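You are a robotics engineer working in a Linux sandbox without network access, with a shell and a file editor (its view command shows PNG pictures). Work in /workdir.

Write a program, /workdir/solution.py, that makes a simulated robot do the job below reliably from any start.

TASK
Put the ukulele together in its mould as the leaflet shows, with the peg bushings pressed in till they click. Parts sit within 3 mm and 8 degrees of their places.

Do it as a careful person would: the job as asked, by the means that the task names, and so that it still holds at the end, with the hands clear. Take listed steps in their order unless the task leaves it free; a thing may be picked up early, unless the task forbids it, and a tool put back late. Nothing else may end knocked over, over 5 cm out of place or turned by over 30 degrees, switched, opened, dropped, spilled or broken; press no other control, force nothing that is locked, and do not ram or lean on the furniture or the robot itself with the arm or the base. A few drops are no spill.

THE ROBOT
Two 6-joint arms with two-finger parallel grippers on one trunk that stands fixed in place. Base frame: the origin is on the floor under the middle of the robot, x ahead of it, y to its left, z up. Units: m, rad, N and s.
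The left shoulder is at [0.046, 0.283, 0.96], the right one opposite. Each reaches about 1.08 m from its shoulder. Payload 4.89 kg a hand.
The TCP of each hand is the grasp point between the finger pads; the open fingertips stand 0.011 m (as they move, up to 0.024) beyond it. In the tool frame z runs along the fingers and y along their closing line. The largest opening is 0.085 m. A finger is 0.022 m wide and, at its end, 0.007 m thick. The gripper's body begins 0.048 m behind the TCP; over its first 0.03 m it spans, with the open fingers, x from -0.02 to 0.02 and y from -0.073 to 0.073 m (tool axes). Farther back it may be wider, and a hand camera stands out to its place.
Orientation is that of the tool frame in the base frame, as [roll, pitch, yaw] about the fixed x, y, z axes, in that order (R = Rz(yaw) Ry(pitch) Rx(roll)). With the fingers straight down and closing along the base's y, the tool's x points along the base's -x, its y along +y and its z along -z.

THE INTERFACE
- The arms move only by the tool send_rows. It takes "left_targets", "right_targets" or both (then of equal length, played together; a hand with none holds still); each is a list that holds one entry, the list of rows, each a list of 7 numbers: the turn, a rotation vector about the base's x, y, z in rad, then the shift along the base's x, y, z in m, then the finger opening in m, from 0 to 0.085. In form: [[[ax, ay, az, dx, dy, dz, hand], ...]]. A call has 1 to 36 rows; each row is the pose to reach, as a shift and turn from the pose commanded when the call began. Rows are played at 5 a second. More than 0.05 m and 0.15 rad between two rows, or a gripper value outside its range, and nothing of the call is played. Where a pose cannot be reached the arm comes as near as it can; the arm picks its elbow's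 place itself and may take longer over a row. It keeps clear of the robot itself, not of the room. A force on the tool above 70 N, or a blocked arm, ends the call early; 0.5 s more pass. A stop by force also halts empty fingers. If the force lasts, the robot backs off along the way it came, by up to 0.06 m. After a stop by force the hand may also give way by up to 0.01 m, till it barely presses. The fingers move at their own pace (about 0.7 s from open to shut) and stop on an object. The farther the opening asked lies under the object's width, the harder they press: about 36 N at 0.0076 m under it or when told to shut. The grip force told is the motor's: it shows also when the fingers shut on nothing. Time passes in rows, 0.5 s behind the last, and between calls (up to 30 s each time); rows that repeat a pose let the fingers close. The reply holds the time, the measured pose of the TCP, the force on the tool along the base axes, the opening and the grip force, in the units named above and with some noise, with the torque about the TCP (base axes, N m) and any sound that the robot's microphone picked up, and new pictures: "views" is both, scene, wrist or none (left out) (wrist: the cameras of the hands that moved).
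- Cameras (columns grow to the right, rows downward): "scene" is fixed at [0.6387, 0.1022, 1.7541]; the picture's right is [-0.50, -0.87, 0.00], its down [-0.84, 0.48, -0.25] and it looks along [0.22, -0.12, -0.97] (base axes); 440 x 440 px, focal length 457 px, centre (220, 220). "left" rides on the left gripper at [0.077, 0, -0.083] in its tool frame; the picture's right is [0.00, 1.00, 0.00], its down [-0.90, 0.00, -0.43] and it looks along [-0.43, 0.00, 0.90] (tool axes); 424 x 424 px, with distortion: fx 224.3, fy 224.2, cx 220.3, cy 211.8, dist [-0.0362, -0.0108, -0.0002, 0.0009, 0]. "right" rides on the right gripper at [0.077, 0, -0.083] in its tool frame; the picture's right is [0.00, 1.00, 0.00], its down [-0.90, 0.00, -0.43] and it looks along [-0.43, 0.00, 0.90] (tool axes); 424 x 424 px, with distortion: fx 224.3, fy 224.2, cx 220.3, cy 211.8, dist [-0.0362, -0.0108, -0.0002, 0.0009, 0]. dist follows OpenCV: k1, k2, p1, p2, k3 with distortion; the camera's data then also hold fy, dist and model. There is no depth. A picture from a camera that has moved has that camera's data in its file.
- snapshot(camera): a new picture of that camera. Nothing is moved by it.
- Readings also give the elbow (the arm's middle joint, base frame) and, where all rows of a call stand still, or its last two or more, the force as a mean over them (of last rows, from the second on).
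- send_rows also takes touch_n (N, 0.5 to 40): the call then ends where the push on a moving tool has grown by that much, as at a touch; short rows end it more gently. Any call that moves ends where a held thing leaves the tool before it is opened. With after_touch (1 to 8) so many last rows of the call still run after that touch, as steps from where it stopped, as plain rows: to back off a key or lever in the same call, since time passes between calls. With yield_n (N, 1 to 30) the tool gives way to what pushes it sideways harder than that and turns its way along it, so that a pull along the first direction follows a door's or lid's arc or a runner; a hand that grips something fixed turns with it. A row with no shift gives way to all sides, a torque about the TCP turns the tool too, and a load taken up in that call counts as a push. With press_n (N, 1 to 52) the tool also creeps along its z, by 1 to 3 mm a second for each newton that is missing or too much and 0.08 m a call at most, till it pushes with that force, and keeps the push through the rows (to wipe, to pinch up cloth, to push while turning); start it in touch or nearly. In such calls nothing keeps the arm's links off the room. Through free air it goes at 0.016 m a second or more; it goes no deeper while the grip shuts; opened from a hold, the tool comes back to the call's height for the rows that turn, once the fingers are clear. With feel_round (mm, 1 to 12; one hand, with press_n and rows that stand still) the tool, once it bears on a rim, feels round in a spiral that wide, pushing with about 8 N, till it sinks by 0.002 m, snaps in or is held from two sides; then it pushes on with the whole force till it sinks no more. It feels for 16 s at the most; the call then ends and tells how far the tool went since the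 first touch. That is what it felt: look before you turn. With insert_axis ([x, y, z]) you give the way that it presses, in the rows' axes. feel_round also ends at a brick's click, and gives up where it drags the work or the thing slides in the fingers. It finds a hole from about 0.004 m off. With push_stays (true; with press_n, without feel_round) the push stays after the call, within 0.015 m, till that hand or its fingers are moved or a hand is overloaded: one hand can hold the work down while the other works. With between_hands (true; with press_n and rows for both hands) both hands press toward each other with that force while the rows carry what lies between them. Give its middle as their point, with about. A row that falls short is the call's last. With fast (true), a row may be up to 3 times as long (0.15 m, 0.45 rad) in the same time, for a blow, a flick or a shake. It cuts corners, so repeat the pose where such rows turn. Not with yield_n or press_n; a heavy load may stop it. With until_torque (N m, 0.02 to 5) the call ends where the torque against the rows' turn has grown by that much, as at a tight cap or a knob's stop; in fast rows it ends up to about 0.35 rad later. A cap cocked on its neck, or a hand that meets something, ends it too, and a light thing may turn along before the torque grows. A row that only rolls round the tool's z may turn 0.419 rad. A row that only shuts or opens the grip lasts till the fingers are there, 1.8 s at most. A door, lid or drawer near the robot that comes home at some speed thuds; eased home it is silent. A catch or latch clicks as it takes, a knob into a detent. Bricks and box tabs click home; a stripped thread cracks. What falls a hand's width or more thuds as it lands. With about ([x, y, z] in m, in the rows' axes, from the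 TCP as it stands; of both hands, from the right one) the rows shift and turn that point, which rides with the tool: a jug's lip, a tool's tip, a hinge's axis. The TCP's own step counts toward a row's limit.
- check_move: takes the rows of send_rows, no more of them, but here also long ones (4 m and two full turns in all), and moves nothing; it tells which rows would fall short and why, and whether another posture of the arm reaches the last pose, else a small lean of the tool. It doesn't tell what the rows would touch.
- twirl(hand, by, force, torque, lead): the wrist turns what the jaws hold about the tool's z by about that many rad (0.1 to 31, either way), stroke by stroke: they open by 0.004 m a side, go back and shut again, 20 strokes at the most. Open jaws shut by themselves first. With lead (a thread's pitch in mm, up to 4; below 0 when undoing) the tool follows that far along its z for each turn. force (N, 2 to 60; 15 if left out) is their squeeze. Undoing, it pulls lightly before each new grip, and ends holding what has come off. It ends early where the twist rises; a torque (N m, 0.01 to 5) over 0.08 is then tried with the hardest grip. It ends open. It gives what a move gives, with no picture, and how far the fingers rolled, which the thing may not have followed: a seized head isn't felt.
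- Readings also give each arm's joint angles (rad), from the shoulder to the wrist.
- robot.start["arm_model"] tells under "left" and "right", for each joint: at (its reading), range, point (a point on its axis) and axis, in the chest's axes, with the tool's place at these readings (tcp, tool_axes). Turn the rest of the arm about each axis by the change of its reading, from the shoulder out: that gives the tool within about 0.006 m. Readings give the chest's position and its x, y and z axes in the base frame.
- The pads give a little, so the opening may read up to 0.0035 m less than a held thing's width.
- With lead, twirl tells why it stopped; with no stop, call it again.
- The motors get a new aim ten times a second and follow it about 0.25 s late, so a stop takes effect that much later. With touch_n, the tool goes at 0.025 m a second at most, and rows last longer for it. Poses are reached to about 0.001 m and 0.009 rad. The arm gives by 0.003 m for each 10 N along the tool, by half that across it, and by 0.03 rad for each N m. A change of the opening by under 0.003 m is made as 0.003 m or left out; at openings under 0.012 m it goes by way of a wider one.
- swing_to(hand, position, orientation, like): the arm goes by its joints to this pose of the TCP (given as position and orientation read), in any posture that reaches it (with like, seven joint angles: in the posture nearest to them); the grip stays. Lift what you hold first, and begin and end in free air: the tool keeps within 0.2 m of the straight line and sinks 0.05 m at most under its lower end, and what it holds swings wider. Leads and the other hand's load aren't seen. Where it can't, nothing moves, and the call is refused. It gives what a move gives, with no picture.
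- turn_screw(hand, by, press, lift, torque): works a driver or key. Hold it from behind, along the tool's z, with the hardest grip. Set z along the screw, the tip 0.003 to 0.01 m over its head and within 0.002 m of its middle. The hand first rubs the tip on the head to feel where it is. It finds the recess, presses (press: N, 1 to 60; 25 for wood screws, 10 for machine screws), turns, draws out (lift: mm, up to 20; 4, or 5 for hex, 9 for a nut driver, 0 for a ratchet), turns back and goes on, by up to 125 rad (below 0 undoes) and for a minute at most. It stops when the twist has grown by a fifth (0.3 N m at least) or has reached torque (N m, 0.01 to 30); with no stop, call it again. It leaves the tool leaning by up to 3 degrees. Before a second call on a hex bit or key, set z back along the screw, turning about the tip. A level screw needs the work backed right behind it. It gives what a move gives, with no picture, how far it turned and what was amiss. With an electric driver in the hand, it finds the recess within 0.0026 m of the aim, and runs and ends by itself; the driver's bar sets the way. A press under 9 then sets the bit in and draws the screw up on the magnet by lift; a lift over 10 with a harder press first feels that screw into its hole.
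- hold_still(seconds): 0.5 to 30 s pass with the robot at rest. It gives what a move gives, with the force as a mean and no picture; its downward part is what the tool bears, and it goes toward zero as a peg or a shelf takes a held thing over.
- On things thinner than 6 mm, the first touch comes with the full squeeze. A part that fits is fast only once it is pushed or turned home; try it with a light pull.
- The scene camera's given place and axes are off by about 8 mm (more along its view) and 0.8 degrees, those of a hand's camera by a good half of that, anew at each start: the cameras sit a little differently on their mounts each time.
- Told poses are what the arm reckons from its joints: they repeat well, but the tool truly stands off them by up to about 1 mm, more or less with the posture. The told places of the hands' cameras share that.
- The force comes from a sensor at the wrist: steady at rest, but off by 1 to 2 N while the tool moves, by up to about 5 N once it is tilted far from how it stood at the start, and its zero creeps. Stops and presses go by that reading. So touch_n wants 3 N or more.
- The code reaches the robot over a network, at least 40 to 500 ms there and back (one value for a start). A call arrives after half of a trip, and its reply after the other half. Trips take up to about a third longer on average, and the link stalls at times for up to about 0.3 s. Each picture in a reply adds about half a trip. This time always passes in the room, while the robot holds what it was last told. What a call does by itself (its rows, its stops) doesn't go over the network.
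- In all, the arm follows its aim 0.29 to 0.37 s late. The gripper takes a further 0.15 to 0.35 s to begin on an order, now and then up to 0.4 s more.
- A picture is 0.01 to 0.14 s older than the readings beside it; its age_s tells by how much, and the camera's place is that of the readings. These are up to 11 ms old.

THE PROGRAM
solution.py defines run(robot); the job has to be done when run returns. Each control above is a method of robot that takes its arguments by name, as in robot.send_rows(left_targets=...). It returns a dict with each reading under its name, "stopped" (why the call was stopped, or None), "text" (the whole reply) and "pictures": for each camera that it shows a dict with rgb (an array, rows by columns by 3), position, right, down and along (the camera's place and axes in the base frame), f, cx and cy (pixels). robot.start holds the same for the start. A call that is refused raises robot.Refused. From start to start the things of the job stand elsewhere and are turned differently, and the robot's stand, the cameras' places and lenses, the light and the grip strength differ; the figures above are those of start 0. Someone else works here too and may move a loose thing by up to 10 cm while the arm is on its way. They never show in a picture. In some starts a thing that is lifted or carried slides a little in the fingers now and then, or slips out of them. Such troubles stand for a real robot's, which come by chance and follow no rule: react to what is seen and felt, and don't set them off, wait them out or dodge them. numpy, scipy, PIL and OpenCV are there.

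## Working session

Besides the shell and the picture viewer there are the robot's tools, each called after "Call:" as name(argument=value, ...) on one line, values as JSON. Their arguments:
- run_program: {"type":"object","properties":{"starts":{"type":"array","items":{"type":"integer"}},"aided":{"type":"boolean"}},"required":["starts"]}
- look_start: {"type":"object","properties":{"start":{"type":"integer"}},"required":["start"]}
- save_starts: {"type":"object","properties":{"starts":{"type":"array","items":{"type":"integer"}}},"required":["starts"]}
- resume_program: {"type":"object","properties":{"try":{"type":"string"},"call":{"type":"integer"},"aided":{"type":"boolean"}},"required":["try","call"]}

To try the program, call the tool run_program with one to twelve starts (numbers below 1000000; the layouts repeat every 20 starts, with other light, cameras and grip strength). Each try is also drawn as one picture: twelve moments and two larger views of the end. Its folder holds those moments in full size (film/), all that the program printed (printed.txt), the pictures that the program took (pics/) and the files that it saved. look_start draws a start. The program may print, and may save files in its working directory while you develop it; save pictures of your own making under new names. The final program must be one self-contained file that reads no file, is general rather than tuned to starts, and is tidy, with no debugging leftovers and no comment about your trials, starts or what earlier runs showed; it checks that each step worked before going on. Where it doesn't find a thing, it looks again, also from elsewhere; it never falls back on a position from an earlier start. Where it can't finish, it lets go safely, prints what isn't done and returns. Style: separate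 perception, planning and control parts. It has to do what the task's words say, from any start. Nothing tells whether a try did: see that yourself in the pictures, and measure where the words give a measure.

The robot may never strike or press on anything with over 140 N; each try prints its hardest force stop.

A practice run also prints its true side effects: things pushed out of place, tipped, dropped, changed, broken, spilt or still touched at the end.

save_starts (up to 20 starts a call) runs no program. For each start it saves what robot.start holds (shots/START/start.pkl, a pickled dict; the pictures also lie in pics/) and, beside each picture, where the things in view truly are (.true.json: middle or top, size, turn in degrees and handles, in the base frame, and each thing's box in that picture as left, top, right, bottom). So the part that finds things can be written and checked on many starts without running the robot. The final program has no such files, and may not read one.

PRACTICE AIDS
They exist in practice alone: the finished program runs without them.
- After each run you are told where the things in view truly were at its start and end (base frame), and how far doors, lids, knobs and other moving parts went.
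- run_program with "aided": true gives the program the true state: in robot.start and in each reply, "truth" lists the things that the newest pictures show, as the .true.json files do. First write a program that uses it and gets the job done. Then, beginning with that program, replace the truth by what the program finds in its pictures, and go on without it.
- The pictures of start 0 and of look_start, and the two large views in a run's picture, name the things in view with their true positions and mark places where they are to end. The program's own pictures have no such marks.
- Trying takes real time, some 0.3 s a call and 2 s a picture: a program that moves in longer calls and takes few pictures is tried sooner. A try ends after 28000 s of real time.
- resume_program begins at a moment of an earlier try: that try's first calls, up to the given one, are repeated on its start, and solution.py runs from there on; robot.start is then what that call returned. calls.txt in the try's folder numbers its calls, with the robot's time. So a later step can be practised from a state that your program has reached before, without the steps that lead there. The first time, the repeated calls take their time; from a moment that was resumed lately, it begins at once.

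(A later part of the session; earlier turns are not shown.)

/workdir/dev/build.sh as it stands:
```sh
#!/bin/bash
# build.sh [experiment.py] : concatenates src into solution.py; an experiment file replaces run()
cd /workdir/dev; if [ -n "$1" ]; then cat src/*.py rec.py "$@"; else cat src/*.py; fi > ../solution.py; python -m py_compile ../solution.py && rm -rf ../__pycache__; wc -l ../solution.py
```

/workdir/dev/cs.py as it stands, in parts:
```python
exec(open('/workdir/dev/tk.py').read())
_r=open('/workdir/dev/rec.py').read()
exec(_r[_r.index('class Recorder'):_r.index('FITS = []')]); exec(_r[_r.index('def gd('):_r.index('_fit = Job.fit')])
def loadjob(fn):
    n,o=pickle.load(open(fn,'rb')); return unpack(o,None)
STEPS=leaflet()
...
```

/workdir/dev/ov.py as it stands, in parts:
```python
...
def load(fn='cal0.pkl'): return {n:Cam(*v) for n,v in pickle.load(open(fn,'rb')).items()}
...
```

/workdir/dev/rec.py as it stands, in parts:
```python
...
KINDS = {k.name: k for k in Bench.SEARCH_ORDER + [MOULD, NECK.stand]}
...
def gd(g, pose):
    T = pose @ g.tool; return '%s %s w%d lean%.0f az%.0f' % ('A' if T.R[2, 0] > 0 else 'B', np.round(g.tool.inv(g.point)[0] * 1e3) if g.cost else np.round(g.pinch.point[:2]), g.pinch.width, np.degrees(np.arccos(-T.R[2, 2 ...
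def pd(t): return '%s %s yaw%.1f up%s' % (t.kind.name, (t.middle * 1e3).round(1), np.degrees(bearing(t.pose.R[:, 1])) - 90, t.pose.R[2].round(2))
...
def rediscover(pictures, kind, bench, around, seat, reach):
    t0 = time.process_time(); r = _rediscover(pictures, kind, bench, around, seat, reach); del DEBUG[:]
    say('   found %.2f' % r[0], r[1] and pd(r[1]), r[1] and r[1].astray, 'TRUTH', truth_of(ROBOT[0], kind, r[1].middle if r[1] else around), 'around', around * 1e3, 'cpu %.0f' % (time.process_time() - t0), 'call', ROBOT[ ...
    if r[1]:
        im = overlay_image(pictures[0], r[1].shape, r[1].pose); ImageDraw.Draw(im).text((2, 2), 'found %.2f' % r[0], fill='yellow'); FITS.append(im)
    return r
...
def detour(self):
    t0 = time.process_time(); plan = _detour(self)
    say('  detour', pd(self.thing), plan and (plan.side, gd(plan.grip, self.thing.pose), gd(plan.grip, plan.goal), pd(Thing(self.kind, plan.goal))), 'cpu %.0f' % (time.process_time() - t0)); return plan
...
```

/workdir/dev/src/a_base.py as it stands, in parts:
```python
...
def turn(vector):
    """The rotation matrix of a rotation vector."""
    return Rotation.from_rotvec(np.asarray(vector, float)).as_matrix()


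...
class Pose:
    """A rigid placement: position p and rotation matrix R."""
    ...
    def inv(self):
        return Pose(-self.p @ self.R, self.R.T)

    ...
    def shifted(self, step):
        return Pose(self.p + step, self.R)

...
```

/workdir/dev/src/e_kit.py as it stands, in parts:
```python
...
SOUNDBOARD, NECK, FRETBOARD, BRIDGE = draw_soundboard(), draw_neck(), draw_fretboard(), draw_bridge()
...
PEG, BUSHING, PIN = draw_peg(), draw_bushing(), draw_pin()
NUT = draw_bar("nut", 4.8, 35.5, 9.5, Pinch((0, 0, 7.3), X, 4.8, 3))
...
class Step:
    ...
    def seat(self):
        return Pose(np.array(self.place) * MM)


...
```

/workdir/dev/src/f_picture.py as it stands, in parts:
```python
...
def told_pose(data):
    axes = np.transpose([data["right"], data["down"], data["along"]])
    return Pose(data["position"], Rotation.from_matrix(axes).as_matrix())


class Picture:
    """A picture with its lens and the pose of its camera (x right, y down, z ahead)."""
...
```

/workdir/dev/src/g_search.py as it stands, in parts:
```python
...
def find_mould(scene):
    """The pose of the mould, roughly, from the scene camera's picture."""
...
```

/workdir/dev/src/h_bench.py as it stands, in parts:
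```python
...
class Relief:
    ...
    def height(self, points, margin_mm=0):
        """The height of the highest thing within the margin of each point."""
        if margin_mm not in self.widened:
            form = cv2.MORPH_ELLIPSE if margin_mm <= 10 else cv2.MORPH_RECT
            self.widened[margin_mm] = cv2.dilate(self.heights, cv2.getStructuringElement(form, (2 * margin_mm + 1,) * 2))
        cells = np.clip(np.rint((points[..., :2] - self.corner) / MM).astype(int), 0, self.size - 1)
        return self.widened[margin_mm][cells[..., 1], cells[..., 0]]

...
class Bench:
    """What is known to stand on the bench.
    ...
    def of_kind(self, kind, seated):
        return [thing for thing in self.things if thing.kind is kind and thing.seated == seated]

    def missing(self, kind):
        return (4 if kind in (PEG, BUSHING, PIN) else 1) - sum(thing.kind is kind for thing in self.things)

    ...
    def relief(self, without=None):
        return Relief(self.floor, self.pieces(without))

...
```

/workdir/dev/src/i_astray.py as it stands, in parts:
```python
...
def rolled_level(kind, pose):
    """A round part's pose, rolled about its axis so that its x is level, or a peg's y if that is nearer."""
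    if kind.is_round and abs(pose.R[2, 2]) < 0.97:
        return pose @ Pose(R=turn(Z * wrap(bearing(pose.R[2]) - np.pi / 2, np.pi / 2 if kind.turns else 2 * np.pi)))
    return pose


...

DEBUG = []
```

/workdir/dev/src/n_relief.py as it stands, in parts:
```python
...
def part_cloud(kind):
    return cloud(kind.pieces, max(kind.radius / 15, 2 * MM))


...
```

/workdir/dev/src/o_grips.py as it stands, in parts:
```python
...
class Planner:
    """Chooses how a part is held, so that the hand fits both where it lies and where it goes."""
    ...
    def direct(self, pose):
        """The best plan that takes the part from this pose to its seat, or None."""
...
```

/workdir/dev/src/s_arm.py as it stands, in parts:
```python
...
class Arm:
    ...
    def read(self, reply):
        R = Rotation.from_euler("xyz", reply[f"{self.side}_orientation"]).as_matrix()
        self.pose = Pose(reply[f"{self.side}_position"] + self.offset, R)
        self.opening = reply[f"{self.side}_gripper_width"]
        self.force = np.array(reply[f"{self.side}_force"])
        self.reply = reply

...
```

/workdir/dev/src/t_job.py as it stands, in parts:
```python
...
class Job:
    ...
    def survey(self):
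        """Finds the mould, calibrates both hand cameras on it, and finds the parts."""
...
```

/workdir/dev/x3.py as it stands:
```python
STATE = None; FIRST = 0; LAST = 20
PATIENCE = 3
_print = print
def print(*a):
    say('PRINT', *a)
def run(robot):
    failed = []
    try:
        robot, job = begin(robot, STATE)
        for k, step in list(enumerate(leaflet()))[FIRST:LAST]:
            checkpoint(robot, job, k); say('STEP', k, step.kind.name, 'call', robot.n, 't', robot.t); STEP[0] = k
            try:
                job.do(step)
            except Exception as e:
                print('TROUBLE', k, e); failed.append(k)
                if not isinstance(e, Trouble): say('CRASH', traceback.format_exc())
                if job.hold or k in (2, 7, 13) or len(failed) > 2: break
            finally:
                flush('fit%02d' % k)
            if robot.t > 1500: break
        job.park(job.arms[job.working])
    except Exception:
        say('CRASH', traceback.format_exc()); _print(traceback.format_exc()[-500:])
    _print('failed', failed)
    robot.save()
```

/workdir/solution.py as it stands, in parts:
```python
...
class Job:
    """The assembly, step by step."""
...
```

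```bash
cd /workdir/dev; cat src/g_search.py src/f_picture.py src/m_kinematics.py; cat tk.py; ls /workdir/runs | tail -40 | tr '\n' ' '; cat fc.py
```

```text
def refit(shape, pose, pivot, pictures, prior, spans=(4, 2.5, 1.5, 1.5), start=None):
    """Moves the pose about the pivot's axes till the shape lies on its edges in the pictures."""
    local = pivot.inv @ pose
    views = [(picture, shape, lambda twist, eye=picture.camera.inv: eye @ pivot.nudged(twist) @ local)
             for picture in pictures]
    fit = fit_edges(views, prior, spans, start)
    return pivot.nudged(fit.values) @ local, fit


def sureness(across, up, tilt, yaw):
    """A prior for refit, from millimetres and degrees."""
    return np.array([across * MM, across * MM, up * MM, tilt * DEG, tilt * DEG, yaw * DEG])


class Chart:
    """The edges of some pictures, laid onto level planes over a rectangle of the bench."""

    def __init__(self, pictures, low, high, grain):
        self.pictures, self.grain = pictures, grain
        xs, ys = (np.arange(a, b, grain) for a, b in zip(low[:2], high[:2]))
        self.cells = np.stack(np.meshgrid(xs, ys), -1)
        self.planes = {}

    def plane(self, level):
        """Each picture's log colours on this plane, with how well it sees each cell."""
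        if level not in self.planes:
            coarse = np.dstack([self.cells[::4, ::4], np.full(self.cells[::4, ::4].shape[:2], level)])
            self.planes[level] = []
            for picture in self.pictures:
                sight = picture.camera.p - coarse
                maps = np.dstack([picture.project(coarse), unit(sight)[..., 2] ** 4]).astype(np.float32)
                maps = cv2.warpAffine(maps, np.array([[4.0, 0, 0], [0, 4, 0]]), self.cells.shape[1::-1],
                                      borderMode=cv2.BORDER_REPLICATE)
                weight = picture.shows(maps[..., :2]) * maps[..., 2]
                if weight.any():
                    blur = 0.4 * self.grain * picture.focal[0] / abs(sight[0, 0, 2])
                    colours = picture.sample(cv2.GaussianBlur(picture.log, (0, 0), blur), maps[..., :2])
                    self.planes[level].append((colours, weight))
        return self.planes[level]

    def slope(self, level, tint):
        """The direction in which the tint falls off on this plane, of length near 1 at an edge.

        Without a tint either side of an edge may be the lighter, so the direction's angle is doubled.
        """
        total, weights = np.zeros((2, *self.cells.shape[:2]), np.float32), 0.02
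        for colours, weight in self.plane(level):
            x, y = (cv2.Sobel(colours, cv2.CV_32F, *way, scale=-1 / 8) for way in ((1, 0), (0, 1)))
            if any(tint):
                fall, faint = np.array([x, y]) @ np.float32(tint), 0.025
            else:
                fall, faint = np.array([x * x - y * y, 2 * x * y]) @ np.ones(3, np.float32), 0.004
            total += fall * (weight / (np.hypot(*fall) + faint))
            weights = weights + weight
        return total / weights


def balanced(edges):
    """A choice of the edges, with shares such that a part's ends count as much as its sides."""
    main = np.linalg.eigh(edges.outward.T @ edges.outward)[1][:, 2]
    is_side = np.abs(edges.outward @ main) > 0.7
    groups = [np.flatnonzero(member) for member in (is_side, ~is_side)]
    groups = [group[::len(group) // 40 + 1] for group in groups]
    shares = [np.full(len(group), 0.5 / max(len(group), 1)) for group in groups]
    return edges.only(np.concatenate(groups)), np.concatenate(shares)


class Search:
    """Looks for a part whose middle lies between two corners. Edges of 'earlier' pictures don't count."""

    def __init__(self, pictures, kind, low, high, earlier=()):
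        self.kind, self.grain = kind, kind.grain * MM
        self.pad = int(kind.radius / self.grain) + 2
        corners = np.subtract(low, self.pad * self.grain), np.add(high, self.pad * self.grain)
        self.now, self.before = (Chart(group, *corners, self.grain) for group in (pictures, earlier))
        self.slopes = {}

    def slope(self, z, tint):
        key = round(z / 0.003) * 0.003, tuple(tint)
        if key not in self.slopes:
            self.slopes[key] = self.now.slope(*key) - self.before.slope(*key)
        return self.slopes[key]

    def best(self, stances, count=1, yaws=None, anyhow=False):
        """The likeliest poses, with their scores.

        A stance is a pose of the part with its middle over the origin; it is tried at the given
        yaws, else at all. With 'anyhow' the part may lie on any ground.
        """
        kind, pad = self.kind, self.pad
        rows, columns = np.array(self.now.cells.shape[:2]) - 2 * pad
        best, choice, tried = np.full((rows, columns), -1, np.float32), np.zeros((rows, columns), int), []
        for stance in stances:
            edges = (kind.look(stance) if anyhow else kind.shape)(stance.inv(stance.p * Z + Z))
            edges, shares = balanced(edges.only(edges.tint.any(1) | anyhow))
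            points, angles = stance(edges.point), np.arctan2(*(edges.outward @ stance.R.T).T[1::-1])
            slopes = [self.slope(z, tint) for z, tint in zip(points[:, 2], edges.tint)]
            arm = np.hypot(*points[:, :2].T).max()
            span = 2 * np.pi / (kind.turns or 1) if stance.tilt < 0.1 else 2 * np.pi
            is_round = arm < 0.008 and abs(stance.R[2, 2]) > 0.9
            for yaw in np.arange(0, span, span if is_round else 1.4 * self.grain / arm) if yaws is None else yaws:
                spin, normals = Pose.level((0, 0, 0), yaw), shares * np.exp(1j * (angles + yaw) * (1 + anyhow))
                score = np.zeros((rows, columns), np.float32)
                for (i, j, _), normal, slope in zip(np.rint(spin(points) / self.grain).astype(int) + pad, normals, slopes):
                    cv2.scaleAdd(slope[0, j:j + rows, i:i + columns], normal.real, score, score)
                    cv2.scaleAdd(slope[1, j:j + rows, i:i + columns], normal.imag, score, score)
                choice[score > best] = len(tried)
                np.maximum(best, score, out=best)
                tried.append(spin @ stance)
        found = []
        for _ in range(count):
            row, column = np.unravel_index(best.argmax(), best.shape)
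            place = self.now.cells[row + pad, column + pad]
            found.append((float(best[row, column]), tried[choice[row, column]].shifted(np.r_[place, 0])))
            cv2.circle(best, (int(column), int(row)), int(min(kind.radius, 0.009) / self.grain) + 1, -1, -1)
        return found


def standing(kind, height, R=np.eye(3)):
    """The stance of a part that is turned by R and rests at this height."""
    return Pose(np.r_[-(R @ kind.middle)[:2], height - (kind.corners @ R[2]).min()], R)


def pivot_of(kind, pose):
    """Level axes at the part's middle."""
    return Pose.level(pose(kind.middle), bearing(pose.R[:, 1]) - np.pi / 2)


def find_mould(scene):
    """The pose of the mould, roughly, from the scene camera's picture."""
    eye, along = scene.camera.p, scene.camera.R[:, 2]
    found = []
    for height in np.arange(0.55, 0.96, 0.05):
        middle = eye + along * (height - eye[2]) / along[2]
        found += Search([scene], HOLLOW, middle - 0.4, middle + 0.4).best([standing(HOLLOW, height)])
    pose = max(found, key=lambda entry: entry[0])[1]
    ray = unit(pose(HOLLOW.middle) - eye)
    tries = [pose.shifted(ray * step) for step in np.arange(-0.06, 0.061, 0.02)]
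    fits = [refit(MOULD.shape, start, pivot_of(HOLLOW, start), [scene], sureness(15, 20, 0, 3), (3, 2, 1.5, 1))
            for start in tries]
    return max(fits, key=lambda entry: entry[1].match)


# ======================================================================================
# Perception
# ======================================================================================

EDGE_NOISE = 0.5


def told_pose(data):
    axes = np.transpose([data["right"], data["down"], data["along"]])
    return Pose(data["position"], Rotation.from_matrix(axes).as_matrix())


class Picture:
    """A picture with its lens and the pose of its camera (x right, y down, z ahead)."""

    def __init__(self, data, camera, tool=None, opening=None):
        self.camera, self.tool, self.opening = camera, tool, opening
        self.rgb = np.asarray(data["rgb"], np.float32)
        self.log = np.log(cv2.GaussianBlur(self.rgb, (0, 0), 0.6) + 12)
        self.focal = np.array([data["f"], data.get("fy", data["f"])])
        self.centre = np.array([data["cx"], data["cy"]]) - 0.5
        self.distortion = np.array(data.get("dist", np.zeros(5)), float)
        self.clear = np.ones(self.rgb.shape[:2], np.uint8)

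    def pixels(self, points):
        """Where points, given in the camera's frame, show in the picture."""
        depth = np.maximum(points[..., 2], 5 * MM)
        x, y = points[..., 0] / depth, points[..., 1] / depth
        k1, k2, p1, p2, k3 = self.distortion
        r = np.minimum(x * x + y * y, 3.0)
        gain = 1 + r * (k1 + r * (k2 + r * k3))
        bent = np.stack([x * gain + 2 * p1 * x * y + p2 * (r + 2 * x * x),
                         y * gain + p1 * (r + 2 * y * y) + 2 * p2 * x * y], -1)
        return bent * self.focal + self.centre

    def aim(self, mount):
        """Places the camera of a hand's picture on its mount, and hides the hand."""
        self.camera = self.tool @ mount
        self.clear[:] = 1
        self.hide(self.tool, hand_pieces(self.opening))

    def twin(self, uncovered=False):
        """A copy in which other things can be hidden."""
        other = copy(self)
        other.clear = self.clear | uncovered
        return other

    def project(self, points):
        return self.pixels(self.camera.inv(points))

    def hide(self, pose, pieces, margin=2):
        """Notes that these pieces cover what lies behind them."""
        placed = self.camera.inv @ pose
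        for piece in pieces:
            points = placed(piece)
            points = points[points[:, 2] > 0.01]
            if len(points) > 2:
                outline = cv2.convexHull(np.int32(np.rint(self.pixels(points))))
                cv2.fillConvexPoly(self.clear, outline, 0)
                cv2.polylines(self.clear, [outline], True, 0, 2 * margin + 1)

    def sample(self, image, pixels, how=cv2.INTER_LINEAR):
        grid = np.asarray(pixels, np.float32).reshape(len(pixels), -1, 2)
        values = cv2.remap(image, grid, None, how)
        return values.reshape(pixels.shape[:-1] + image.shape[2:])

    def shows(self, pixels):
        size = np.array(self.clear.shape[::-1])
        inside = np.all((pixels > 4) & (pixels < size - 5), -1)
        return inside & (self.sample(self.clear, pixels, cv2.INTER_NEAREST) > 0)

    def view_of(self, point):
        """How well a point shows: 0 if not at all, more from near and from above."""
        sight = self.camera.p - point
        return float(self.shows(self.project(point[None]))[0] * unit(sight)[2] ** 2 / np.linalg.norm(sight))

    def normals(self, edges, placed):
        """The pixels of the edges of a part (placed in the camera's frame) and their normals."""
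        at = self.pixels(placed(edges.point))
        along = self.pixels(placed(edges.point + edges.tangent * 0.2 * MM)) - at
        out = self.pixels(placed(edges.point + edges.outward * 0.2 * MM)) - at
        normal = unit(along[:, ::-1] * (1, -1))
        return at, normal * np.where(np.sum(normal * out, 1) < 0, -1, 1)[:, None]

    def find_edges(self, at, normal, tint, span):
        """Looks along each normal for a step of the right tint.

        Returns how far out each step lies, in pixels, and a weight that is 0 where none is.
        """
        offsets = np.arange(-span - 1.5, span + 1.6, 0.5)
        line = at[:, None] + offsets[None, :, None] * normal[:, None]
        side = normal[:, None, ::-1] * (0.7, -0.7)
        colour = sum(self.sample(self.rgb, line + k * side, cv2.INTER_CUBIC) for k in (-1, 0, 1)) / 3
        log = np.log(np.maximum(colour, 0) + 12)
        change = log[:, :-4] - log[:, 4:]
        right_way = np.einsum("nkc,nc->nk", change, tint)
        right_way += ~tint.any(1)[:, None] * np.abs(change).mean(2)
        slope = np.linalg.norm(colour[:, :-4] + colour[:, 1:-3] - colour[:, 3:-1] - colour[:, 4:], axis=2)
        offsets = offsets[2:-2]
        peak = (slope[:, 1:-1] >= slope[:, :-2]) & (slope[:, 1:-1] > slope[:, 2:])
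        merit = np.sqrt(np.maximum(right_way[:, 1:-1], 0)) * peak
        merit *= np.exp(-0.5 * (offsets[1:-1] / (0.8 * span)) ** 2)
        best = np.argmax(merit, 1) + 1
        rows = np.arange(len(at))
        low, mid, high = (slope[rows, best + k] for k in (-1, 0, 1))
        between = 0.25 * (low - high) / np.minimum(low - 2 * mid + high, -1e-6)
        weight = np.clip((right_way[rows, best] - 0.04) / 0.12, 0, 1) * peak[rows, best - 1]
        return offsets[best] + np.clip(between, -0.25, 0.25), weight


@dataclass
class Fit:
    """What a fit found: its values, the share of edges matched and how sure the values are."""
    values: np.ndarray
    match: float
    seen: int
    spread: np.ndarray


def fit_edges(views, prior, spans=(5, 3, 2, 1.5, 1.5), start=None):
    """Finds the values that lay model edges on the edges in pictures.

    Each view is (picture, shape, place), where place(values) is the pose of the shape in
    that camera's frame. The values are expected near 0, give or take 'prior'.
    """
    prior = np.asarray(prior, float)
    values = np.zeros(len(prior)) if start is None else np.array(start, float)
    free = np.flatnonzero(prior > 0)
    spread = prior.copy()
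    for span in spans:
        slopes, offsets, weights = [np.zeros((0, len(free)))], [np.zeros(0)], [np.zeros(0)]
        for picture, shape, place in views:
            placed = place(values)
            edges = shape(placed.inv.p)
            edges = edges.only(picture.shows(picture.pixels(placed(edges.point))))
            if not len(edges.point):
                continue
            at, normal = picture.normals(edges, placed)
            offset, weight = picture.find_edges(at, normal, edges.tint, span)
            steps = np.eye(len(prior))[free] * 1e-5
            moved = [picture.pixels(place(values + step)(edges.point)) - at for step in steps]
            slopes.append(np.einsum("pnk,nk->np", np.reshape(moved, (-1, len(at), 2)), normal) / 1e-5)
            offsets.append(offset)
            weights.append(weight)
        slope, offset, weight = map(np.concatenate, (slopes, offsets, weights))
        step = np.zeros(len(free))
        for softness in (1.0, 0.5, 0.3, 0.25, 0.25):
            miss = offset - slope @ step
            trust = weight / (1 + (miss / (softness * span)) ** 2) ** 2 / EDGE_NOISE ** 2
            normal_matrix = slope.T @ (slope * trust[:, None]) + np.diag(prior[free] ** -2)
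            step = np.linalg.solve(normal_matrix,
                                   slope.T @ (trust * offset) - values[free] / prior[free] ** 2)
        values[free] += step
        spread[free] = np.sqrt(np.diag(np.linalg.inv(normal_matrix)))
    matched = (np.abs(offset - slope @ step) < 0.8) & (weight > 0.2)
< truncated lines 301-313 >
...d else [-1.0, 1, -1])
    return turn(Z * azimuth) @ turn(-Y * lean) @ down


def looking(target, distance, R):
    """The tool pose with orientation R whose camera sees the target clear above the fingers."""
    camera = Pose(R=R) @ CAMERA_MOUNT
    return Pose(target - camera(unit([0, -0.27, 1]) * distance), R)


class Kinematics:
    """One arm in closed form.

    A posture is the azimuth of the arm's plane, the place of the first wrist joint in that
    plane, and the three wrist angles. Between two postures in reach, all lie in reach.
    """
    SPIN_MARGIN = 0.02
    STRETCH_MARGIN = 0.005
    WRIST_ROOM = 0.122

    def __init__(self, start, side):
        model = start["arm_model"][side]
        chest = Pose(start["chest position"], np.transpose(start["chest axes"]))
        base, shoulder, _, elbow, wrist, bend, _ = chest(np.array(model["point"]))
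        across = chest.R @ model["axis"][1]
        across *= np.sign(across[1])
        tcp, along = chest(model["tcp"]), chest.R @ model["tool_axes"][2]
        self.base, self.floor = base, 0.0
        self.offset = (bend - base) @ across
        self.hand = (tcp - bend) @ along
        self.link = np.linalg.norm(tcp - self.hand * along - bend)
        self.span = sum(np.linalg.norm(np.cross(a - b, across)) for a, b in ((elbow, shoulder), (wrist, elbow)))
        self.spin = model["range"][6][1]

    def posture(self, pose):
        along = pose.R[:, 2]
        centre = pose.p - self.hand * along - self.base
        azimuth = bearing(centre) - np.arcsin(self.offset / max(np.hypot(*centre[:2]), 0.2))
        ahead, across = heading(azimuth), heading(azimuth + np.pi / 2)
        link = unit(np.cross(along, across))
        wrist = centre - self.link * link
        return np.array([azimuth, wrist @ ahead, wrist[2], np.arctan2(link[2], link @ ahead),
                         np.arcsin(along @ across), np.arctan2(link @ pose.R[:, 1], -link @ pose.R[:, 0])])

    def pose(self, posture):
        azimuth, out, up, pitch, bend, spin = posture
        ahead, across = heading(azimuth), heading(azimuth + np.pi / 2)
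        link = np.cos(pitch) * ahead + np.sin(pitch) * Z
        along = np.cos(bend) * np.cross(across, link) + np.sin(bend) * across
        R = np.c_[-link, np.cross(link, along), along] @ turn(Z * spin)
        centre = out * ahead + up * Z + self.offset * across + self.link * link
        return Pose(self.base + centre + self.hand * along, R)

    def reaches(self, *poses, reserve=1.0):
        """Whether all poses are in reach, with this share of the usual margins to spare."""
        for pose in poses:
            _, out, up, pitch, bend, spin = self.posture(pose)
            if (not 0.25 < np.hypot(out, up) < self.span - reserve * self.STRETCH_MARGIN or abs(bend) > 1.2
                    or abs(spin) > self.spin - reserve * self.SPIN_MARGIN or not -1.0 < pitch < 1.7
                    or self.base[2] + up < self.floor + self.WRIST_ROOM):
                return False
        return True

    def in_reach(self, pose, reserve=1.0):
        """The pose, drawn toward the shoulder if it is too far, and turned back if the wrist ends before it."""
        posture = self.posture(pose)
        spin = self.spin - reserve * self.SPIN_MARGIN
        posture[5] = np.clip(posture[5], -spin, spin)
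        posture[1:3] *= min(1.0, (self.span - reserve * self.STRETCH_MARGIN) / np.hypot(*posture[1:3]))
        return self.pose(posture)

    def route(self, start, end):
        """Poses from start to end, a row apart, that begin and end gently."""
        a, b = self.posture(start), self.posture(end)
        probe = [self.pose(a + (b - a) * k / 8) for k in range(9)]
        steps = [p.inv @ q for p, q in zip(probe, probe[1:])]
        rows = 8 * max(max(np.linalg.norm(s.p) / 0.046, np.linalg.norm(turn_vector(s.R)) / 0.14) for s in steps)
        pace = np.ones(int(rows) + 2)
        pace[[0, -1]] = 0.5
        return [self.pose(a + (b - a) * part) for part in np.cumsum(pace) / pace.sum()]


def vantage(model, target, distance, swing=-22 * DEG):
    """A tool pose in reach that looks at the target as steeply as may be.

    The tool is swung out of the arm's plane, since the wrist's spin ends in that plane.
    """
    for lean in np.arange(10, 62, 3) * DEG:
        pose = looking(target, distance, leaning(bearing(target - model.base) + swing, lean))
        if model.reaches(pose):
            break
    return model.in_reach(pose)
# dev toolkit
import sys,os,pickle,glob
for f in sorted(glob.glob('/workdir/dev/src/*.py')): exec(compile(open(f).read(),f,'exec'))
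from PIL import Image,ImageDraw
np.set_printoptions(suppress=True,linewidth=200,precision=2)
def told(pic):
    u,_,v=np.linalg.svd(np.array([pic['right'],pic['down'],pic['along']]).T); return Pose(pic['position'],u@v)
def overlay(pic,items,scale=4,pad=15,size=None,gamma=.8):
    """items: (shape, placed in camera frame)"""
    A=[]
    for shape,placed in items:
        e=shape(placed.inv.p); e=e.only(pic.shows(pic.pixels(placed(e.point))))
        if len(e.point)==0: continue
        at,n=pic.normals(e,placed); off,w=pic.find_edges(at,n,e.tint,1.5); A.append((at,(abs(off)<.8)&(w>.2)))
    at=np.concatenate([a for a,_ in A]) if A else np.array([[0,0],[423,423.]]); ok=np.concatenate([a for _,a in A]) if A else np.zeros(2,bool)
    lo=np.maximum(at.min(0)-pad,0).astype(int); hi=np.minimum(at.max(0)+pad,pic.rgb.shape[0]).astype(int)
    if size: scale=size/(hi-lo).max()
    im=Image.fromarray((255*(pic.rgb/255)**gamma).astype(np.uint8)).crop((*lo,*hi)); im=im.resize((int(im.width*scale),int(im.height*scale)),Image.BICUBIC); d=ImageDraw.Draw(im)
    for p,o in zip((at-lo+.5)*scale,ok): d.ellipse([p[0]-1,p[1]-1,p[0]+1,p[1]+1],fill=(0,255,255) if o else (255,0,255))
    return im
def tile(ims,out,W=1320,names=None):
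    x=y=h=0; pos=[]
    for i in ims:
        if x+i.width>W and x>0: x=0;y+=h;h=0
        pos.append((x,y)); x+=i.width; h=max(h,i.height)
    M=Image.new('RGB',(W,y+h))
    for k,(i,p) in enumerate(zip(ims,pos)):
        M.paste(i,p)
        if names: ImageDraw.Draw(M).text((p[0]+2,p[1]+2),str(names[k]),fill=(255,255,0))
    M.save(f'/workdir/v/{out}.png')
def survey():
    G=pickle.load(open('/workdir/dev/g2.pkl','rb')); P={}
    for s,fn in {'0':'004_start0','21':'010_start21','0b':'005_start0'}.items():
        for e in pickle.load(open(f'/workdir/runs/{fn}/log.pkl','rb')):
            m=CAMERA_MOUNT.nudged(G['mounts'][s.rstrip('b'),e['hand']]); t=told(e['pic'])@CAMERA_MOUNT.inv; n=(s,e['name'])
            if n in G['cams']: t=Pose(*G['cams'][n])@m.inv
            P[s+e['name']]=Picture(e['pic'],t@m,t,e['w'])
    return P,{k:Pose(*v) for k,v in G['poses'].items()}
def zoom(p,point,mm=30,size=330,gamma=.7,marks=()):
    c=p.project(np.array(point,float)); r=mm*MM*p.focal[0]/p.camera.inv(np.array(point,float))[2]; s=size/(2*r)
    M=np.array([[s,0,size/2-s*c[0]],[0,s,size/2-s*c[1]]]); o=cv2.warpAffine(p.rgb,M,(size,size),flags=cv2.INTER_CUBIC)
    im=Image.fromarray((255*(np.clip(o,0,255)/255)**gamma).astype(np.uint8)); d=ImageDraw.Draw(im)
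    for shape,pose in marks:
        e=shape(pose.inv(p.camera.p))
        if len(e.point):
            for u in p.project(pose(e.point))@M[:,:2].T+M[:,2]: d.ellipse([u[0]-.8,u[1]-.8,u[0]+.8,u[1]+.8],fill='cyan')
    return im
def orthoview(p,pose,z,u0,u1,v0,v1,res=.1,step=5,gamma=.6,plane='xy'):
    U,V=np.meshgrid(np.arange(u0,u1,res),np.arange(v0,v1,res)); P=pose(np.stack([U,V,0*U+z] if plane=='xy' else [U,0*U+z,-V] if plane=='xz' else [0*U+z,U,-V],-1)*MM)
    o=cv2.remap(p.rgb,p.project(P).astype(np.float32),None,cv2.INTER_CUBIC)
    im=Image.fromarray((255*(np.clip(o,0,255)/255)**gamma).astype(np.uint8)); d=ImageDraw.Draw(im)
    for u in range(-300,300,step):
        d.text(((u-u0)/res-8,14),str(u),fill='yellow'); d.text((0,(u-v0)/res-5),str(u),fill='yellow')
        for v in range(-100,100,step):
            x,y=(u-u0)/res,(v-v0)/res; d.line([x-2,y,x+2,y],fill='cyan'); d.line([x,y-2,x,y+2],fill='cyan')
    return im
def dimfit(make,D,inst,sig={},psig=(1,1,.1,1,1,1),spans=(3,2,1.5,1.5),hide=True):
    """inst: [(pose,[pictures])]; fits dims and poses by nearest model point"""
    keys=list(D); n=len(keys); v=np.zeros(n+6*len(inst)); s=np.r_[[sig.get(k,2.) for k in keys],np.tile(psig,len(inst))]
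    dd=lambda v:{k:D[k]+v[i] for i,k in enumerate(keys)}; po=lambda v,i:inst[i][0].nudged(v[n+6*i:n+6*i+6]*MM)
    def model(S,v,i,p):
        pl=p.camera.inv@po(v,i); e=S(pl.inv.p); return e,*p.normals(e,pl)
    for span in spans:
        S=make(type('g',(),dd(v))); obs=[]
        for i,(_,ps) in enumerate(inst):
            for p in ps:
                if hide: p.clear[:]=1; p.hide(p.tool,hand_pieces(p.opening))
                e,at,nm=model(S,v,i,p); ok=p.shows(at)
                if ok.any(): off,w=p.find_edges(at[ok],nm[ok],e.tint[ok],span); obs.append((i,p,at[ok],nm[ok],off,w))
        def res(v,only=None):
            S=make(type('g',(),dd(v))); out=[]
            for i,p,at,nm,off,w in obs:
                if only is not None and i!=only: out.append(0*off); continue
                e,a2,n2=model(S,v,i,p); j=(((at[:,None]-a2)**2).sum(2)+20*(1-nm@n2.T)).argmin(1); out.append(np.sum((a2[j]-at)*unit(n2[j]+nm),1))
            return np.concatenate(out)
        J=np.array([np.clip(res(v+np.eye(len(v))[k]*.1,None if k<n else (k-n)//6)/.1,-4,4) for k in range(len(v))]).T; R=np.concatenate([o[4] for o in obs]); W=np.concatenate([o[5] for o in obs]); dv=0*v
        for j in range(6):
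            r=R-J@dv; t=W/(1+(r/((1 if j<2 else .35)*span))**2)**2/.4**2; H=J.T@(J*t[:,None])+np.diag(s**-2.); dv=np.linalg.solve(H,J.T@(t*R)-v/s**2)
        v+=dv
    sd=np.sqrt(np.diag(np.linalg.inv(H))); print(' '.join(f'{k}={x:.2f}({e:.2f})' for (k,x),e in zip(dd(v).items(),sd)),'match',np.mean((abs(r)<.8)&(W>.2)).round(2))
    return make(type('g',(),dd(v))),[po(v,i) for i in range(len(inst))]
def loadrun(name):
    return pickle.load(open(f'/workdir/runs/{name}/log.pkl','rb'))
def surveyset(name):
    """calibrated survey pictures of a run (cached)"""
    start,log=loadrun(name); P={'left':[],'right':[]}; w={s:start[s+'_gripper_width'] for s in P}
    for m,kw,r in log:
        if m=='snapshot':
            s=kw['camera']; tm=Arm(type('r',(),dict(start=start)),s).told_mount; d=r['pictures'][s]; P[s].append(Picture(d,None,told_pose(d)@tm.inv,w[s]))
    fn=f'/workdir/runs/{name}/cal.pkl'
    if not os.path.exists(fn):
        d=start['pictures']['scene']; mould=find_mould(Picture(d,told_pose(d)))[0]; C={}
        for s in P:
            m,mould,fit=calibrate(P[s][:5],mould); C[s]=(m.p,m.R,mould.p,mould.R); print(name,s,fit.values[:6]*1e3,fit.match)
        pickle.dump(C,open(fn,'wb'))
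    C=pickle.load(open(fn,'rb')); mould=Pose(*C['left'][2:])
    for s in P:
        for p in P[s]: p.tool=p.tool.shifted(mould.p-C[s][2]); p.aim(Pose(*C[s][:2]))
    return P['left']+P['right'],mould
031_start22 031_start34 032_start20 033_start20 034_start20 034_start22 034_start34 034_start37 035_start20 035_start34 035_start37 036_start20 036_start21 036_start27 036_start31 036_start34 036_start36 036_start37 036_start39 037_start102 037_start103 037_start104 037_start105 037_start106 037_start108 037_start110 037_start115 038_start123 039_start120 039_start121 039_start127 039_start129 039_start131 039_start132 039_start133 039_start134 039_start136 039_start137 039_start138 039_start139 # finder cases from logs
exec(open('/workdir/dev/cs.py').read())
import time
NAMES={'bridge pin':PIN,'ukulele neck':NECK,'string nut':NUT}
def kind_of(t):
    return NAMES.get(t['name']) or next((k for k in KINDS.values() if k.name in t['name'] and k.pinches),None)
def add_stands(b):
    for t in list(b.things):
        if t.kind.stand and not any(o.kind is t.kind.stand for o in b.things): b.things.append(Thing(t.kind.stand,Pose.level(np.r_[t.middle[:2],b.floor],b.mould.yaw),True))
def strays(pattern,maxw=.0):
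    for d in sorted(glob.glob(f'/workdir/runs/{pattern}')):
        st,log=pickle.load(open(d+'/log.pkl','rb')); states=[(pickle.load(open(f,'rb'))[0],f) for f in sorted(glob.glob(d+'/state*.pkl'))]
        job0=loadjob(states[0][1]); add_stands(job0.bench); G={}
        ks=[k for k,e in enumerate(log) if e[0]=='snapshot']
        for k in ks[10:]:
            w=[x[2][log[k][1]['camera']+'_gripper_width'] for x in log[:k] if x[0]!='snapshot'][-1]
            if w<.08: continue
            for t in log[k][2].get('truth',[]):
                kind=kind_of(t)
                if kind and kind.pinches:
                    c=np.array(t['centre'])
                    if min(np.linalg.norm(o.middle-c) for o in job0.bench.things+[Thing(kind,Pose())] if o.kind is kind)<.0055: continue
                    if c[2]>.78 and t['tilt']<2 and abs(c[0]-.96)<.025: continue
                    G.setdefault((kind.name,tuple(c),t['yaw'],t['tilt']),[]).append(k)
        for (name,c,yaw,tilt),kk in G.items():
            c=np.array(c); P=[]
            for p in sorted([logpic(job0,log,k) for k in kk],key=lambda p:-p.view_of(c)):
                if p.view_of(c) and all(np.linalg.norm(p.camera.p-q.camera.p)>.04 for q in P) and len(P)<3: P.append(p)
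            if len(P)<2: continue
            kind=KINDS[name]; job=loadjob([f for n,f in states if n<=kk[0]][-1]); b=job.bench
            b.things+=[t for t in job0.bench.things if t.kind.name in('riser','cradle')]
            album=[logpic(job0,log,k) for k in ks[:10]]
            own=sorted([t for t in job0.bench.things if t.kind is kind],key=lambda t:np.linalg.norm(t.middle-c))[:1]
            for p in album:
                for t in own: p.hide(t.pose,kind.pieces)
            own=sorted(b.of_kind(kind,False),key=lambda t:np.linalg.norm(t.middle-c))[:1]
            b.things=[t for t in b.things if t not in own]
            b.album=album
            yield d.split('start')[-1]+':%d'%kk[0],kind,P,b,album,c,yaw,tilt
def shot(p,kind,pose,c):
    return zoom(p,c,max(24,kind.radius*1.2e3),216,marks=[(kind.look(pose),pose)] if pose else [])
if __name__=='__main__':
    ims=[];names=[]; rng=np.random.default_rng(0)
    for n,kind,P,b,album,c,yaw,tilt in strays(sys.argv[1]):
        if (kind in BRACES)!=(sys.argv[2]=='b'): continue
        if len(sys.argv)>3 and n not in sys.argv[3:]: continue
        t0=time.time(); DEBUG.clear(); st=[x for x in STEPS if x.kind is kind][0]; sc,th=rediscover(P,kind,b,c+rng.uniform(-.03,.03,3),b.mould@st.seat if st.host is MOULD else Pose(),.11); r=th and th.pose
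        D=sorted(DEBUG,key=lambda e:-e[0]); wrong=[e[0] for e in D if np.linalg.norm(e[3](kind.middle)-c)>.008 and e[1]]
        print(n,kind.name,len(P),'tilt',tilt,'->',r and ((r(kind.middle)-c)*1e3).round(1),r and round(np.degrees(r.tilt)),[(round(e[0],2),int(e[1]),e[2]) for e in D[:2]],'wrong %.2f'%max(wrong+[0]),'%.0fs'%(time.time()-t0),flush=True)
        ims.append(shot(P[0],kind,r,c)); names.append(n)
    tile(ims,'a'+sys.argv[2],W=1300,names=names)
```

```bash
cd /workdir/dev; sed -i '/DEBUG.append/d' src/i_astray.py; python - <<'E'
s=open('/workdir/dev/src/i_astray.py').read()
s=s.replace('\n\nDEBUG = []\n','')
open('/workdir/dev/src/i_astray.py','w').write(s)
s=open('/workdir/dev/rec.py').read()
s=s.replace('; del DEBUG[:]','')
open('/workdir/dev/rec.py','w').write(s)
E
tail -5 src/i_astray.py
cat > sv.py <<'E'
# replay of logged surveys
exec(open('/workdir/dev/cs.py').read())
import time
NAMES={'bridge pin':PIN,'ukulele neck':NECK,'string nut':NUT}
def kind_of(t):
    return NAMES.get(t['name']) or next((k for k in KINDS.values() if k.name in t['name'] and k.pinches),None)
class Replay:
    Refused=KeyError
    def __init__(s,start,log): s.start,s.log,s.k=start,log,0
    def nxt(s):
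        return next(k for k in range(s.k,len(s.log)) if s.log[k][0]=='snapshot')
    def snapshot(s,camera):
        k=s.nxt(); s.k=k+1; return s.log[k][2]
    def send_rows(s,**kw):
        k=s.nxt(); return dict([e for e in s.log[:k] if e[0]!='snapshot'][-1][2],stopped=None)
for d in sorted(sum((glob.glob('/workdir/runs/'+p) for p in sys.argv[1:]),[])):
    start,log=pickle.load(open(d+'/log.pkl','rb')); t0=time.time()
    job=Job(Replay(start,log)); sc=start['pictures']['scene']; m=find_mould(Picture(sc,told_pose(sc)))[1].match
    try: job.survey()
    except Exception as e: print(d,'EXC',repr(e))
    T={}
    for e in [e for e in log if e[0]=='snapshot'][:10]:
        for t in e[2].get('truth',[]):
            if kind_of(t): T[(t['name'],tuple(np.round(t['centre'],3)))]=t
    bad=[]
    for th in job.bench.things:
        if th.kind.pinches:
            c=[np.linalg.norm((th.middle-t['centre'])[:2]) for t in T.values() if kind_of(t) is th.kind]
            if not c or min(c)>.0022: bad.append((th.kind.name,round(min(c+[1])*1e3,1)))
    print(d.split('/')[-1],'match %.2f'%m,'missing',[k.name for k in Bench.SEARCH_ORDER if job.bench.missing(k)],'bad',bad,'%.0fs'%(time.time()-t0),flush=True)
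E
cat > d1.py <<'E'
# synthetic fallen parts: plans
exec(open('/workdir/dev/cs.py').read())
import time
rng=np.random.default_rng(int(sys.argv[2]))
def scene(k):
    job=loadjob(sys.argv[1]); b=job.bench
    for step in STEPS[:k]:
        host,thing=b.of_kind(step.host,True)[0],b.of_kind(step.kind,False)[0]
        thing.pose,thing.seated=host.pose@step.seat,True
    step=STEPS[k]; return job,b,step,b.of_kind(step.host,True)[0],b.of_kind(step.kind,False)[0]
for k in map(int,sys.argv[3:]):
    job,b,step,host,thing=scene(k); kind=step.kind; home=thing.middle; seat=host.pose@step.seat; ground=b.relief(without=thing)
    for trial in range(10):
        while True:
            p=home+(seat(kind.middle)-home)*rng.uniform(0,1)+rng.normal(0,.025,3)
            R=turn(Z*rng.uniform(0,7))@kind.lies[rng.integers(1 if kind in (PEG,PIN) else 0,len(kind.lies))]
            pose=Pose(p-R@kind.middle,R); pts=pose(part_cloud(kind)); h=ground.height(pts,1)
            if np.ptp(h)<.001: break
        thing.pose=rolled_level(kind,pose.shifted(Z*(h.max()-pts[:,2].min()))); thing.astray=True
        txt='%s @uv%s'%(pd(thing),(b.mould.inv(thing.middle)*1e3).round())
        for hop in range(4):
            t=time.time(); P=Planner(b,job.models,thing,step,host.pose); plan=P.direct(thing.pose)
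            if plan: txt+=' | DIRECT %s %s %.0fs'%(plan.side,gd(plan.grip,plan.goal),time.time()-t); break
            plan=P.detour()
            if not plan: txt+=' | NONE %.0fs'%(time.time()-t); break
            txt+=' | via %s %s up%s %.0fs'%(plan.side,gd(plan.grip,thing.pose),plan.goal.R[2].round(1),time.time()-t); thing.pose=plan.goal
        print(k,txt,flush=True)
E
(python sv.py '039_*' '037_*' > sv.out 2>&1 &) ; (python d1.py /workdir/runs/039_start129/state00.pkl 1 3 8 13 14 15 16 > d1.out 2>&1 &) ; sed -i 's/robot.t > 1500/robot.t > 2200/' x3.py; ./build.sh x3.py; sleep 100; cat sv.out d1.out
```

```text
        score = bonus + likeness(views, thing) - max(0.0, likeness(before, thing) - 0.3)
        sunk = 0.025 if np.linalg.norm(thing.middle - seat(kind.middle)) < 0.018 else kind.pocket * MM * (not thing.astray)
        if score > best and is_borne(kind, thing.pose, ground, 3.5 * MM, sunk):
            best, found = score, thing
    return best, found
2827 ../solution.py
037_start102 match 0.99 missing [] bad [('soundboard', 1000.0), ('neck', 1000.0), ('fretboard', 1000.0), ('long brace', 1000.0), ('short brace', 1000.0), ('bridge', 1000.0), ('saddle', 1000.0), ('nut', 1000.0), ('peg bushing', 1000.0), ('peg bushing', 1000.0), ('peg bushing', 1000.0), ('peg bushing', 1000.0), ('tuning peg', 1000.0), ('tuning peg', 1000.0), ('tuning peg', 1000.0), ('tuning peg', 1000.0), ('bridge pin', 1000.0), ('bridge pin', 1000.0), ('bridge pin', 1000.0), ('bridge pin', 1000.0)] 42s
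037_start103 match 1.00 missing [] bad [('soundboard', 1000.0), ('neck', 1000.0), ('fretboard', 1000.0), ('long brace', 1000.0), ('short brace', 1000.0), ('bridge', 1000.0), ('saddle', 1000.0), ('nut', 1000.0), ('peg bushing', 1000.0), ('peg bushing', 1000.0), ('peg bushing', 1000.0), ('peg bushing', 1000.0), ('tuning peg', 1000.0), ('tuning peg', 1000.0), ('tuning peg', 1000.0), ('tuning peg', 1000.0), ('bridge pin', 1000.0), ('bridge pin', 1000.0), ('bridge pin', 1000.0), ('bridge pin', 1000.0)] 44s
3 tuning peg [961.1 229.9 783.4] yaw-57.8 up[0. 1. 0.] @uv[-235.    2.   44.] | DIRECT left B -8.0 w5 lean40 az-0 1s
3 tuning peg [885.6 166.1 798.5] yaw-23.1 up[0. 1. 0.] @uv[-171.  -74.   59.] | DIRECT left B -8.0 w5 lean30 az-0 0s
3 tuning peg [974.  225.8 784.8] yaw-250.1 up[-1.  0.  0.] @uv[-231.   14.   45.] | via left A 0.0 w5 lean10 az-70 up[-1.  0.  0.] 8s | via left B 0.0 w5 lean0 az-90 up[-1.  0.  0.] 9s | via left B 0.0 w5 lean0 az-90 up[-1.  0.  0.] 11s | via left B 0.0 w5 lean0 az-90 up[-1.  0.  0.] 10s
3 tuning peg [969.3 238.5 783.4] yaw-209.5 up[0. 1. 0.] @uv[-244.   10.   44.] | via left B 5.0 w5 lean25 az60 up[0. 1. 0.] 0s | DIRECT left B -8.0 w5 lean45 az-0 0s
3 tuning peg [824.2 135.4 746.3] yaw-69.1 up[0. 1. 0.] @uv[-141. -135.    7.] | DIRECT left B -8.0 w5 lean45 az-0 0s
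3 tuning peg [837.2  98.5 746.3] yaw29.7 up[0. 1. 0.] @uv[-104. -122.    7.] | NONE 11s
<string>:2: RuntimeWarning: invalid value encountered in arccos
3 tuning peg [944.4 240.6 784.8] yaw-114.7 up[-1.  0.  0.] @uv[-246.  -15.   45.] | via left B 0.0 w5 leannan az-115 up[-1.  0.  0.] 11s | via left B 0.0 w5 lean0 az-90 up[-1.  0.  0.] 10s | via left B 0.0 w5 lean0 az-90 up[-1.  0.  0.] 10s | via left B 0.0 w5 lean0 az-90 up[-1.  0.  0.] 9s
3 tuning peg [880.9 113.  798.5] yaw-193.7 up[0. 1. 0.] @uv[-118.  -79.   59.] | DIRECT left B -8.0 w5 lean30 az-0 0s
3 tuning peg [967.  226.5 783.4] yaw24.8 up[0. 1. 0.] @uv[-232.    7.   44.] | via left B 5.0 w5 lean20 az-65 up[0. 1. 0.] 1s | DIRECT left B -8.0 w5 lean45 az-0 0s
```

Call:
run_program(starts=[120,123,131], aided=true)

```text
start 120: the program did not end by itself; ended at 563 s after 207 calls; force stops 0; side effects: none; picture: runs/040_start120/film.png
truly, at the start (base frame, m): short brace middle [1.025, 0.117, 0.754], turned 1.0 degrees; long brace middle [1.074, 0.113, 0.754], turned 5.0 degrees; soundboard middle [0.757, 0.241, 0.756], turned -90.0 degrees; ukulele neck middle [0.885, 0.194, 0.768], turned -90.0 degrees; fretboard middle [0.701, -0.131, 0.754], turned -90.0 degrees; bridge middle [0.699, 0.05, 0.744], turned 20.0 degrees; tuning peg middle [0.813, 0.055, 0.769], turned -90.0 degrees; bridge pin middle [0.777, 0.06, 0.759], turned -90.0 degrees; tuning peg middle [0.813, 0.013, 0.769], turned -90.0 degrees; bridge pin middle [0.777, 0.026, 0.759], turned -90.0 degrees; tuning peg middle [0.813, -0.029, 0.769], turned -90.0 degrees; tuning peg middle [0.813, -0.071, 0.769], turned -90.0 degrees; string nut middle [0.777, -0.115, 0.756], turned 0.0 degrees; saddle middle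 [0.777, -0.2, 0.756], turned 0.0 degrees; peg bushing middle [0.816, -0.13, 0.759], turned -97.0 degrees; peg bushing middle [0.813, -0.159, 0.759], turned -90.0 degrees
truly, at the end (base frame, m): soundboard middle [0.96, -0.124, 0.808], turned -90.0 degrees; ukulele neck middle [0.885, 0.194, 0.768], turned -90.0 degrees; fretboard middle [0.701, -0.131, 0.754], turned -90.0 degrees; bridge middle [0.699, 0.05, 0.744], turned 20.0 degrees; tuning peg middle [0.843, 0.11, 0.746], turned -81.0 degrees; bridge pin middle [0.777, 0.06, 0.759], turned -90.0 degrees; tuning peg middle [0.945, 0.257, 0.791], turned -90.0 degrees; bridge pin middle [0.777, 0.026, 0.759], turned -90.0 degrees; tuning peg middle [0.813, -0.029, 0.769], turned -90.0 degrees; bridge pin middle [0.777, -0.008, 0.759], turned -90.0 degrees; tuning peg middle [0.975, 0.257, 0.791], turned -90.0 degrees; bridge pin middle [0.777, -0.042, 0.759], turned -90.0 degrees; string nut middle [0.777, -0.115, 0.756], turned 0.0 degrees; saddle middle [0.777, -0.2, 0.756], turned 0.0 degrees; peg bushing middle [0.816, -0.13, 0.759], turned -97.0 degrees; peg bushing middle [0.813, -0.159, 0.759], turned -90.0 degrees

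start 123: the program ran to its end; ended at 1113 s after 382 calls; force stops 0; side effects: none; picture: runs/040_start123/film.png
truly, at the start (base frame, m): short brace middle [1.012, 0.14, 0.746], turned 1.0 degrees; long brace middle [1.062, 0.135, 0.754], turned 4.0 degrees; soundboard middle [0.757, 0.241, 0.756], turned -90.0 degrees; ukulele neck middle [0.885, 0.194, 0.768], turned -90.0 degrees; fretboard middle [0.699, -0.13, 0.754], turned -97.0 degrees; bridge middle [0.685, 0.058, 0.744], turned -15.0 degrees; tuning peg middle [0.813, 0.055, 0.769], turned -90.0 degrees; tuning peg middle [0.813, 0.013, 0.769], turned -90.0 degrees; bridge pin middle [0.777, 0.026, 0.759], turned -90.0 degrees; tuning peg middle [0.813, -0.029, 0.769], turned -90.0 degrees; bridge pin middle [0.777, -0.008, 0.759], turned -90.0 degrees; tuning peg middle [0.813, -0.071, 0.769], turned -90.0 degrees; bridge pin middle [0.777, -0.042, 0.759], turned -90.0 degrees; string nut middle [0.777, -0.115, 0.756], turned 0.0 degrees; saddle middle [0.777, -0.2, 0.756], turned 0.0 degrees; peg bushing middle [0.812, -0.11, 0.759], turned -96.0 degrees
truly, at the end (base frame, m): short brace middle [0.965, -0.072, 0.758], turned 120.0 degrees; long brace middle [1.0, -0.188, 0.794], turned -93.0 degrees; soundboard middle [0.959, -0.125, 0.814], turned -91.0 degrees; ukulele neck middle [0.886, 0.192, 0.768], turned -84.0 degrees; fretboard middle [0.699, -0.13, 0.754], turned -97.0 degrees; bridge middle [0.685, 0.058, 0.744], turned -15.0 degrees; tuning peg middle [0.816, 0.048, 0.773], turned -92.0 degrees; tuning peg middle [0.813, 0.013, 0.769], turned -90.0 degrees; bridge pin middle [0.777, 0.026, 0.759], turned -90.0 degrees; tuning peg middle [0.813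, -0.029, 0.769], turned -90.0 degrees; bridge pin middle [0.777, -0.008, 0.759], turned -90.0 degrees; string nut middle [0.777, -0.115, 0.756], turned 0.0 degrees; saddle middle [0.777, -0.2, 0.756], turned 0.0 degrees; peg bushing middle [0.812, -0.11, 0.759], turned -96.0 degrees; peg bushing middle [0.805, -0.157, 0.759], turned -82.0 degrees; peg bushing middle [0.805, -0.195, 0.759], turned -103.0 degrees
failed [0, 1, 2]

start 131: the program ran to its end; ended at 1709 s after 665 calls; force stops 0; side effects: none; picture: runs/040_start131/film.png
truly, at the start (base frame, m): short brace middle [1.023, 0.144, 0.753], turned -6.0 degrees; long brace middle [1.08, 0.134, 0.746], turned -1.0 degrees; soundboard middle [0.757, 0.241, 0.756], turned -90.0 degrees; ukulele neck middle [0.885, 0.194, 0.768], turned -90.0 degrees; fretboard middle [0.701, -0.131, 0.754], turned -90.0 degrees; bridge middle [0.679, 0.044, 0.744], turned 21.0 degrees; tuning peg middle [0.813, 0.055, 0.769], turned -90.0 degrees; tuning peg middle [0.813, 0.013, 0.769], turned -90.0 degrees; tuning peg middle [0.813, -0.029, 0.769], turned -90.0 degrees; tuning peg middle [0.813, -0.071, 0.769], turned -90.0 degrees; string nut middle [0.777, -0.115, 0.756], turned 0.0 degrees; saddle middle [0.777, -0.2, 0.756], turned 0.0 degrees; peg bushing middle [0.813, -0.231, 0.759], turned -90.0 degrees; green plug middle [0.715, -0.308, 0.746], turned 90.0 degrees; green plug middle [0.715, -0.352, 0.746], turned 90.0 degrees; dome knob middle [0.697, 0.414, 0.749], turned -90.0 degrees
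truly, at the end (base frame, m): soundboard middle [0.961, -0.124, 0.808], turned -89.0 degrees; ukulele neck middle [0.96, 0.134, 0.783], turned -90.0 degrees; fretboard middle [0.96, 0.071, 0.809], turned -90.0 degrees; bridge middle [0.962, -0.162, 0.811], turned -89.0 degrees; tuning peg middle [0.945, 0.256, 0.791], turned -90.0 degrees; tuning peg middle [0.975, 0.256, 0.791], turned -90.0 degrees; tuning peg middle [0.975, 0.22, 0.791], turned -90.0 degrees; tuning peg middle [0.945, 0.22, 0.791], turned -90.0 degrees; bridge pin middle [0.941, -0.168, 0.808], turned -105.0 degrees; string nut middle [0.96, 0.189, 0.811], turned 90.0 degrees; saddle middle [0.962, -0.156, 0.816], turned 91.0 degrees; peg bushing middle [0.975, 0.257, 0.802], turned -68.0 degrees; peg bushing middle [0.945, 0.257, 0.802], turned -49.0 degrees; peg bushing middle [0.975, 0.22, 0.802], turned -67.0 degrees; peg bushing middle [0.945, 0.22, 0.802], turned 5.0 degrees; dome knob middle [0.697, 0.414, 0.749], turned -90.0 degrees
failed []
```

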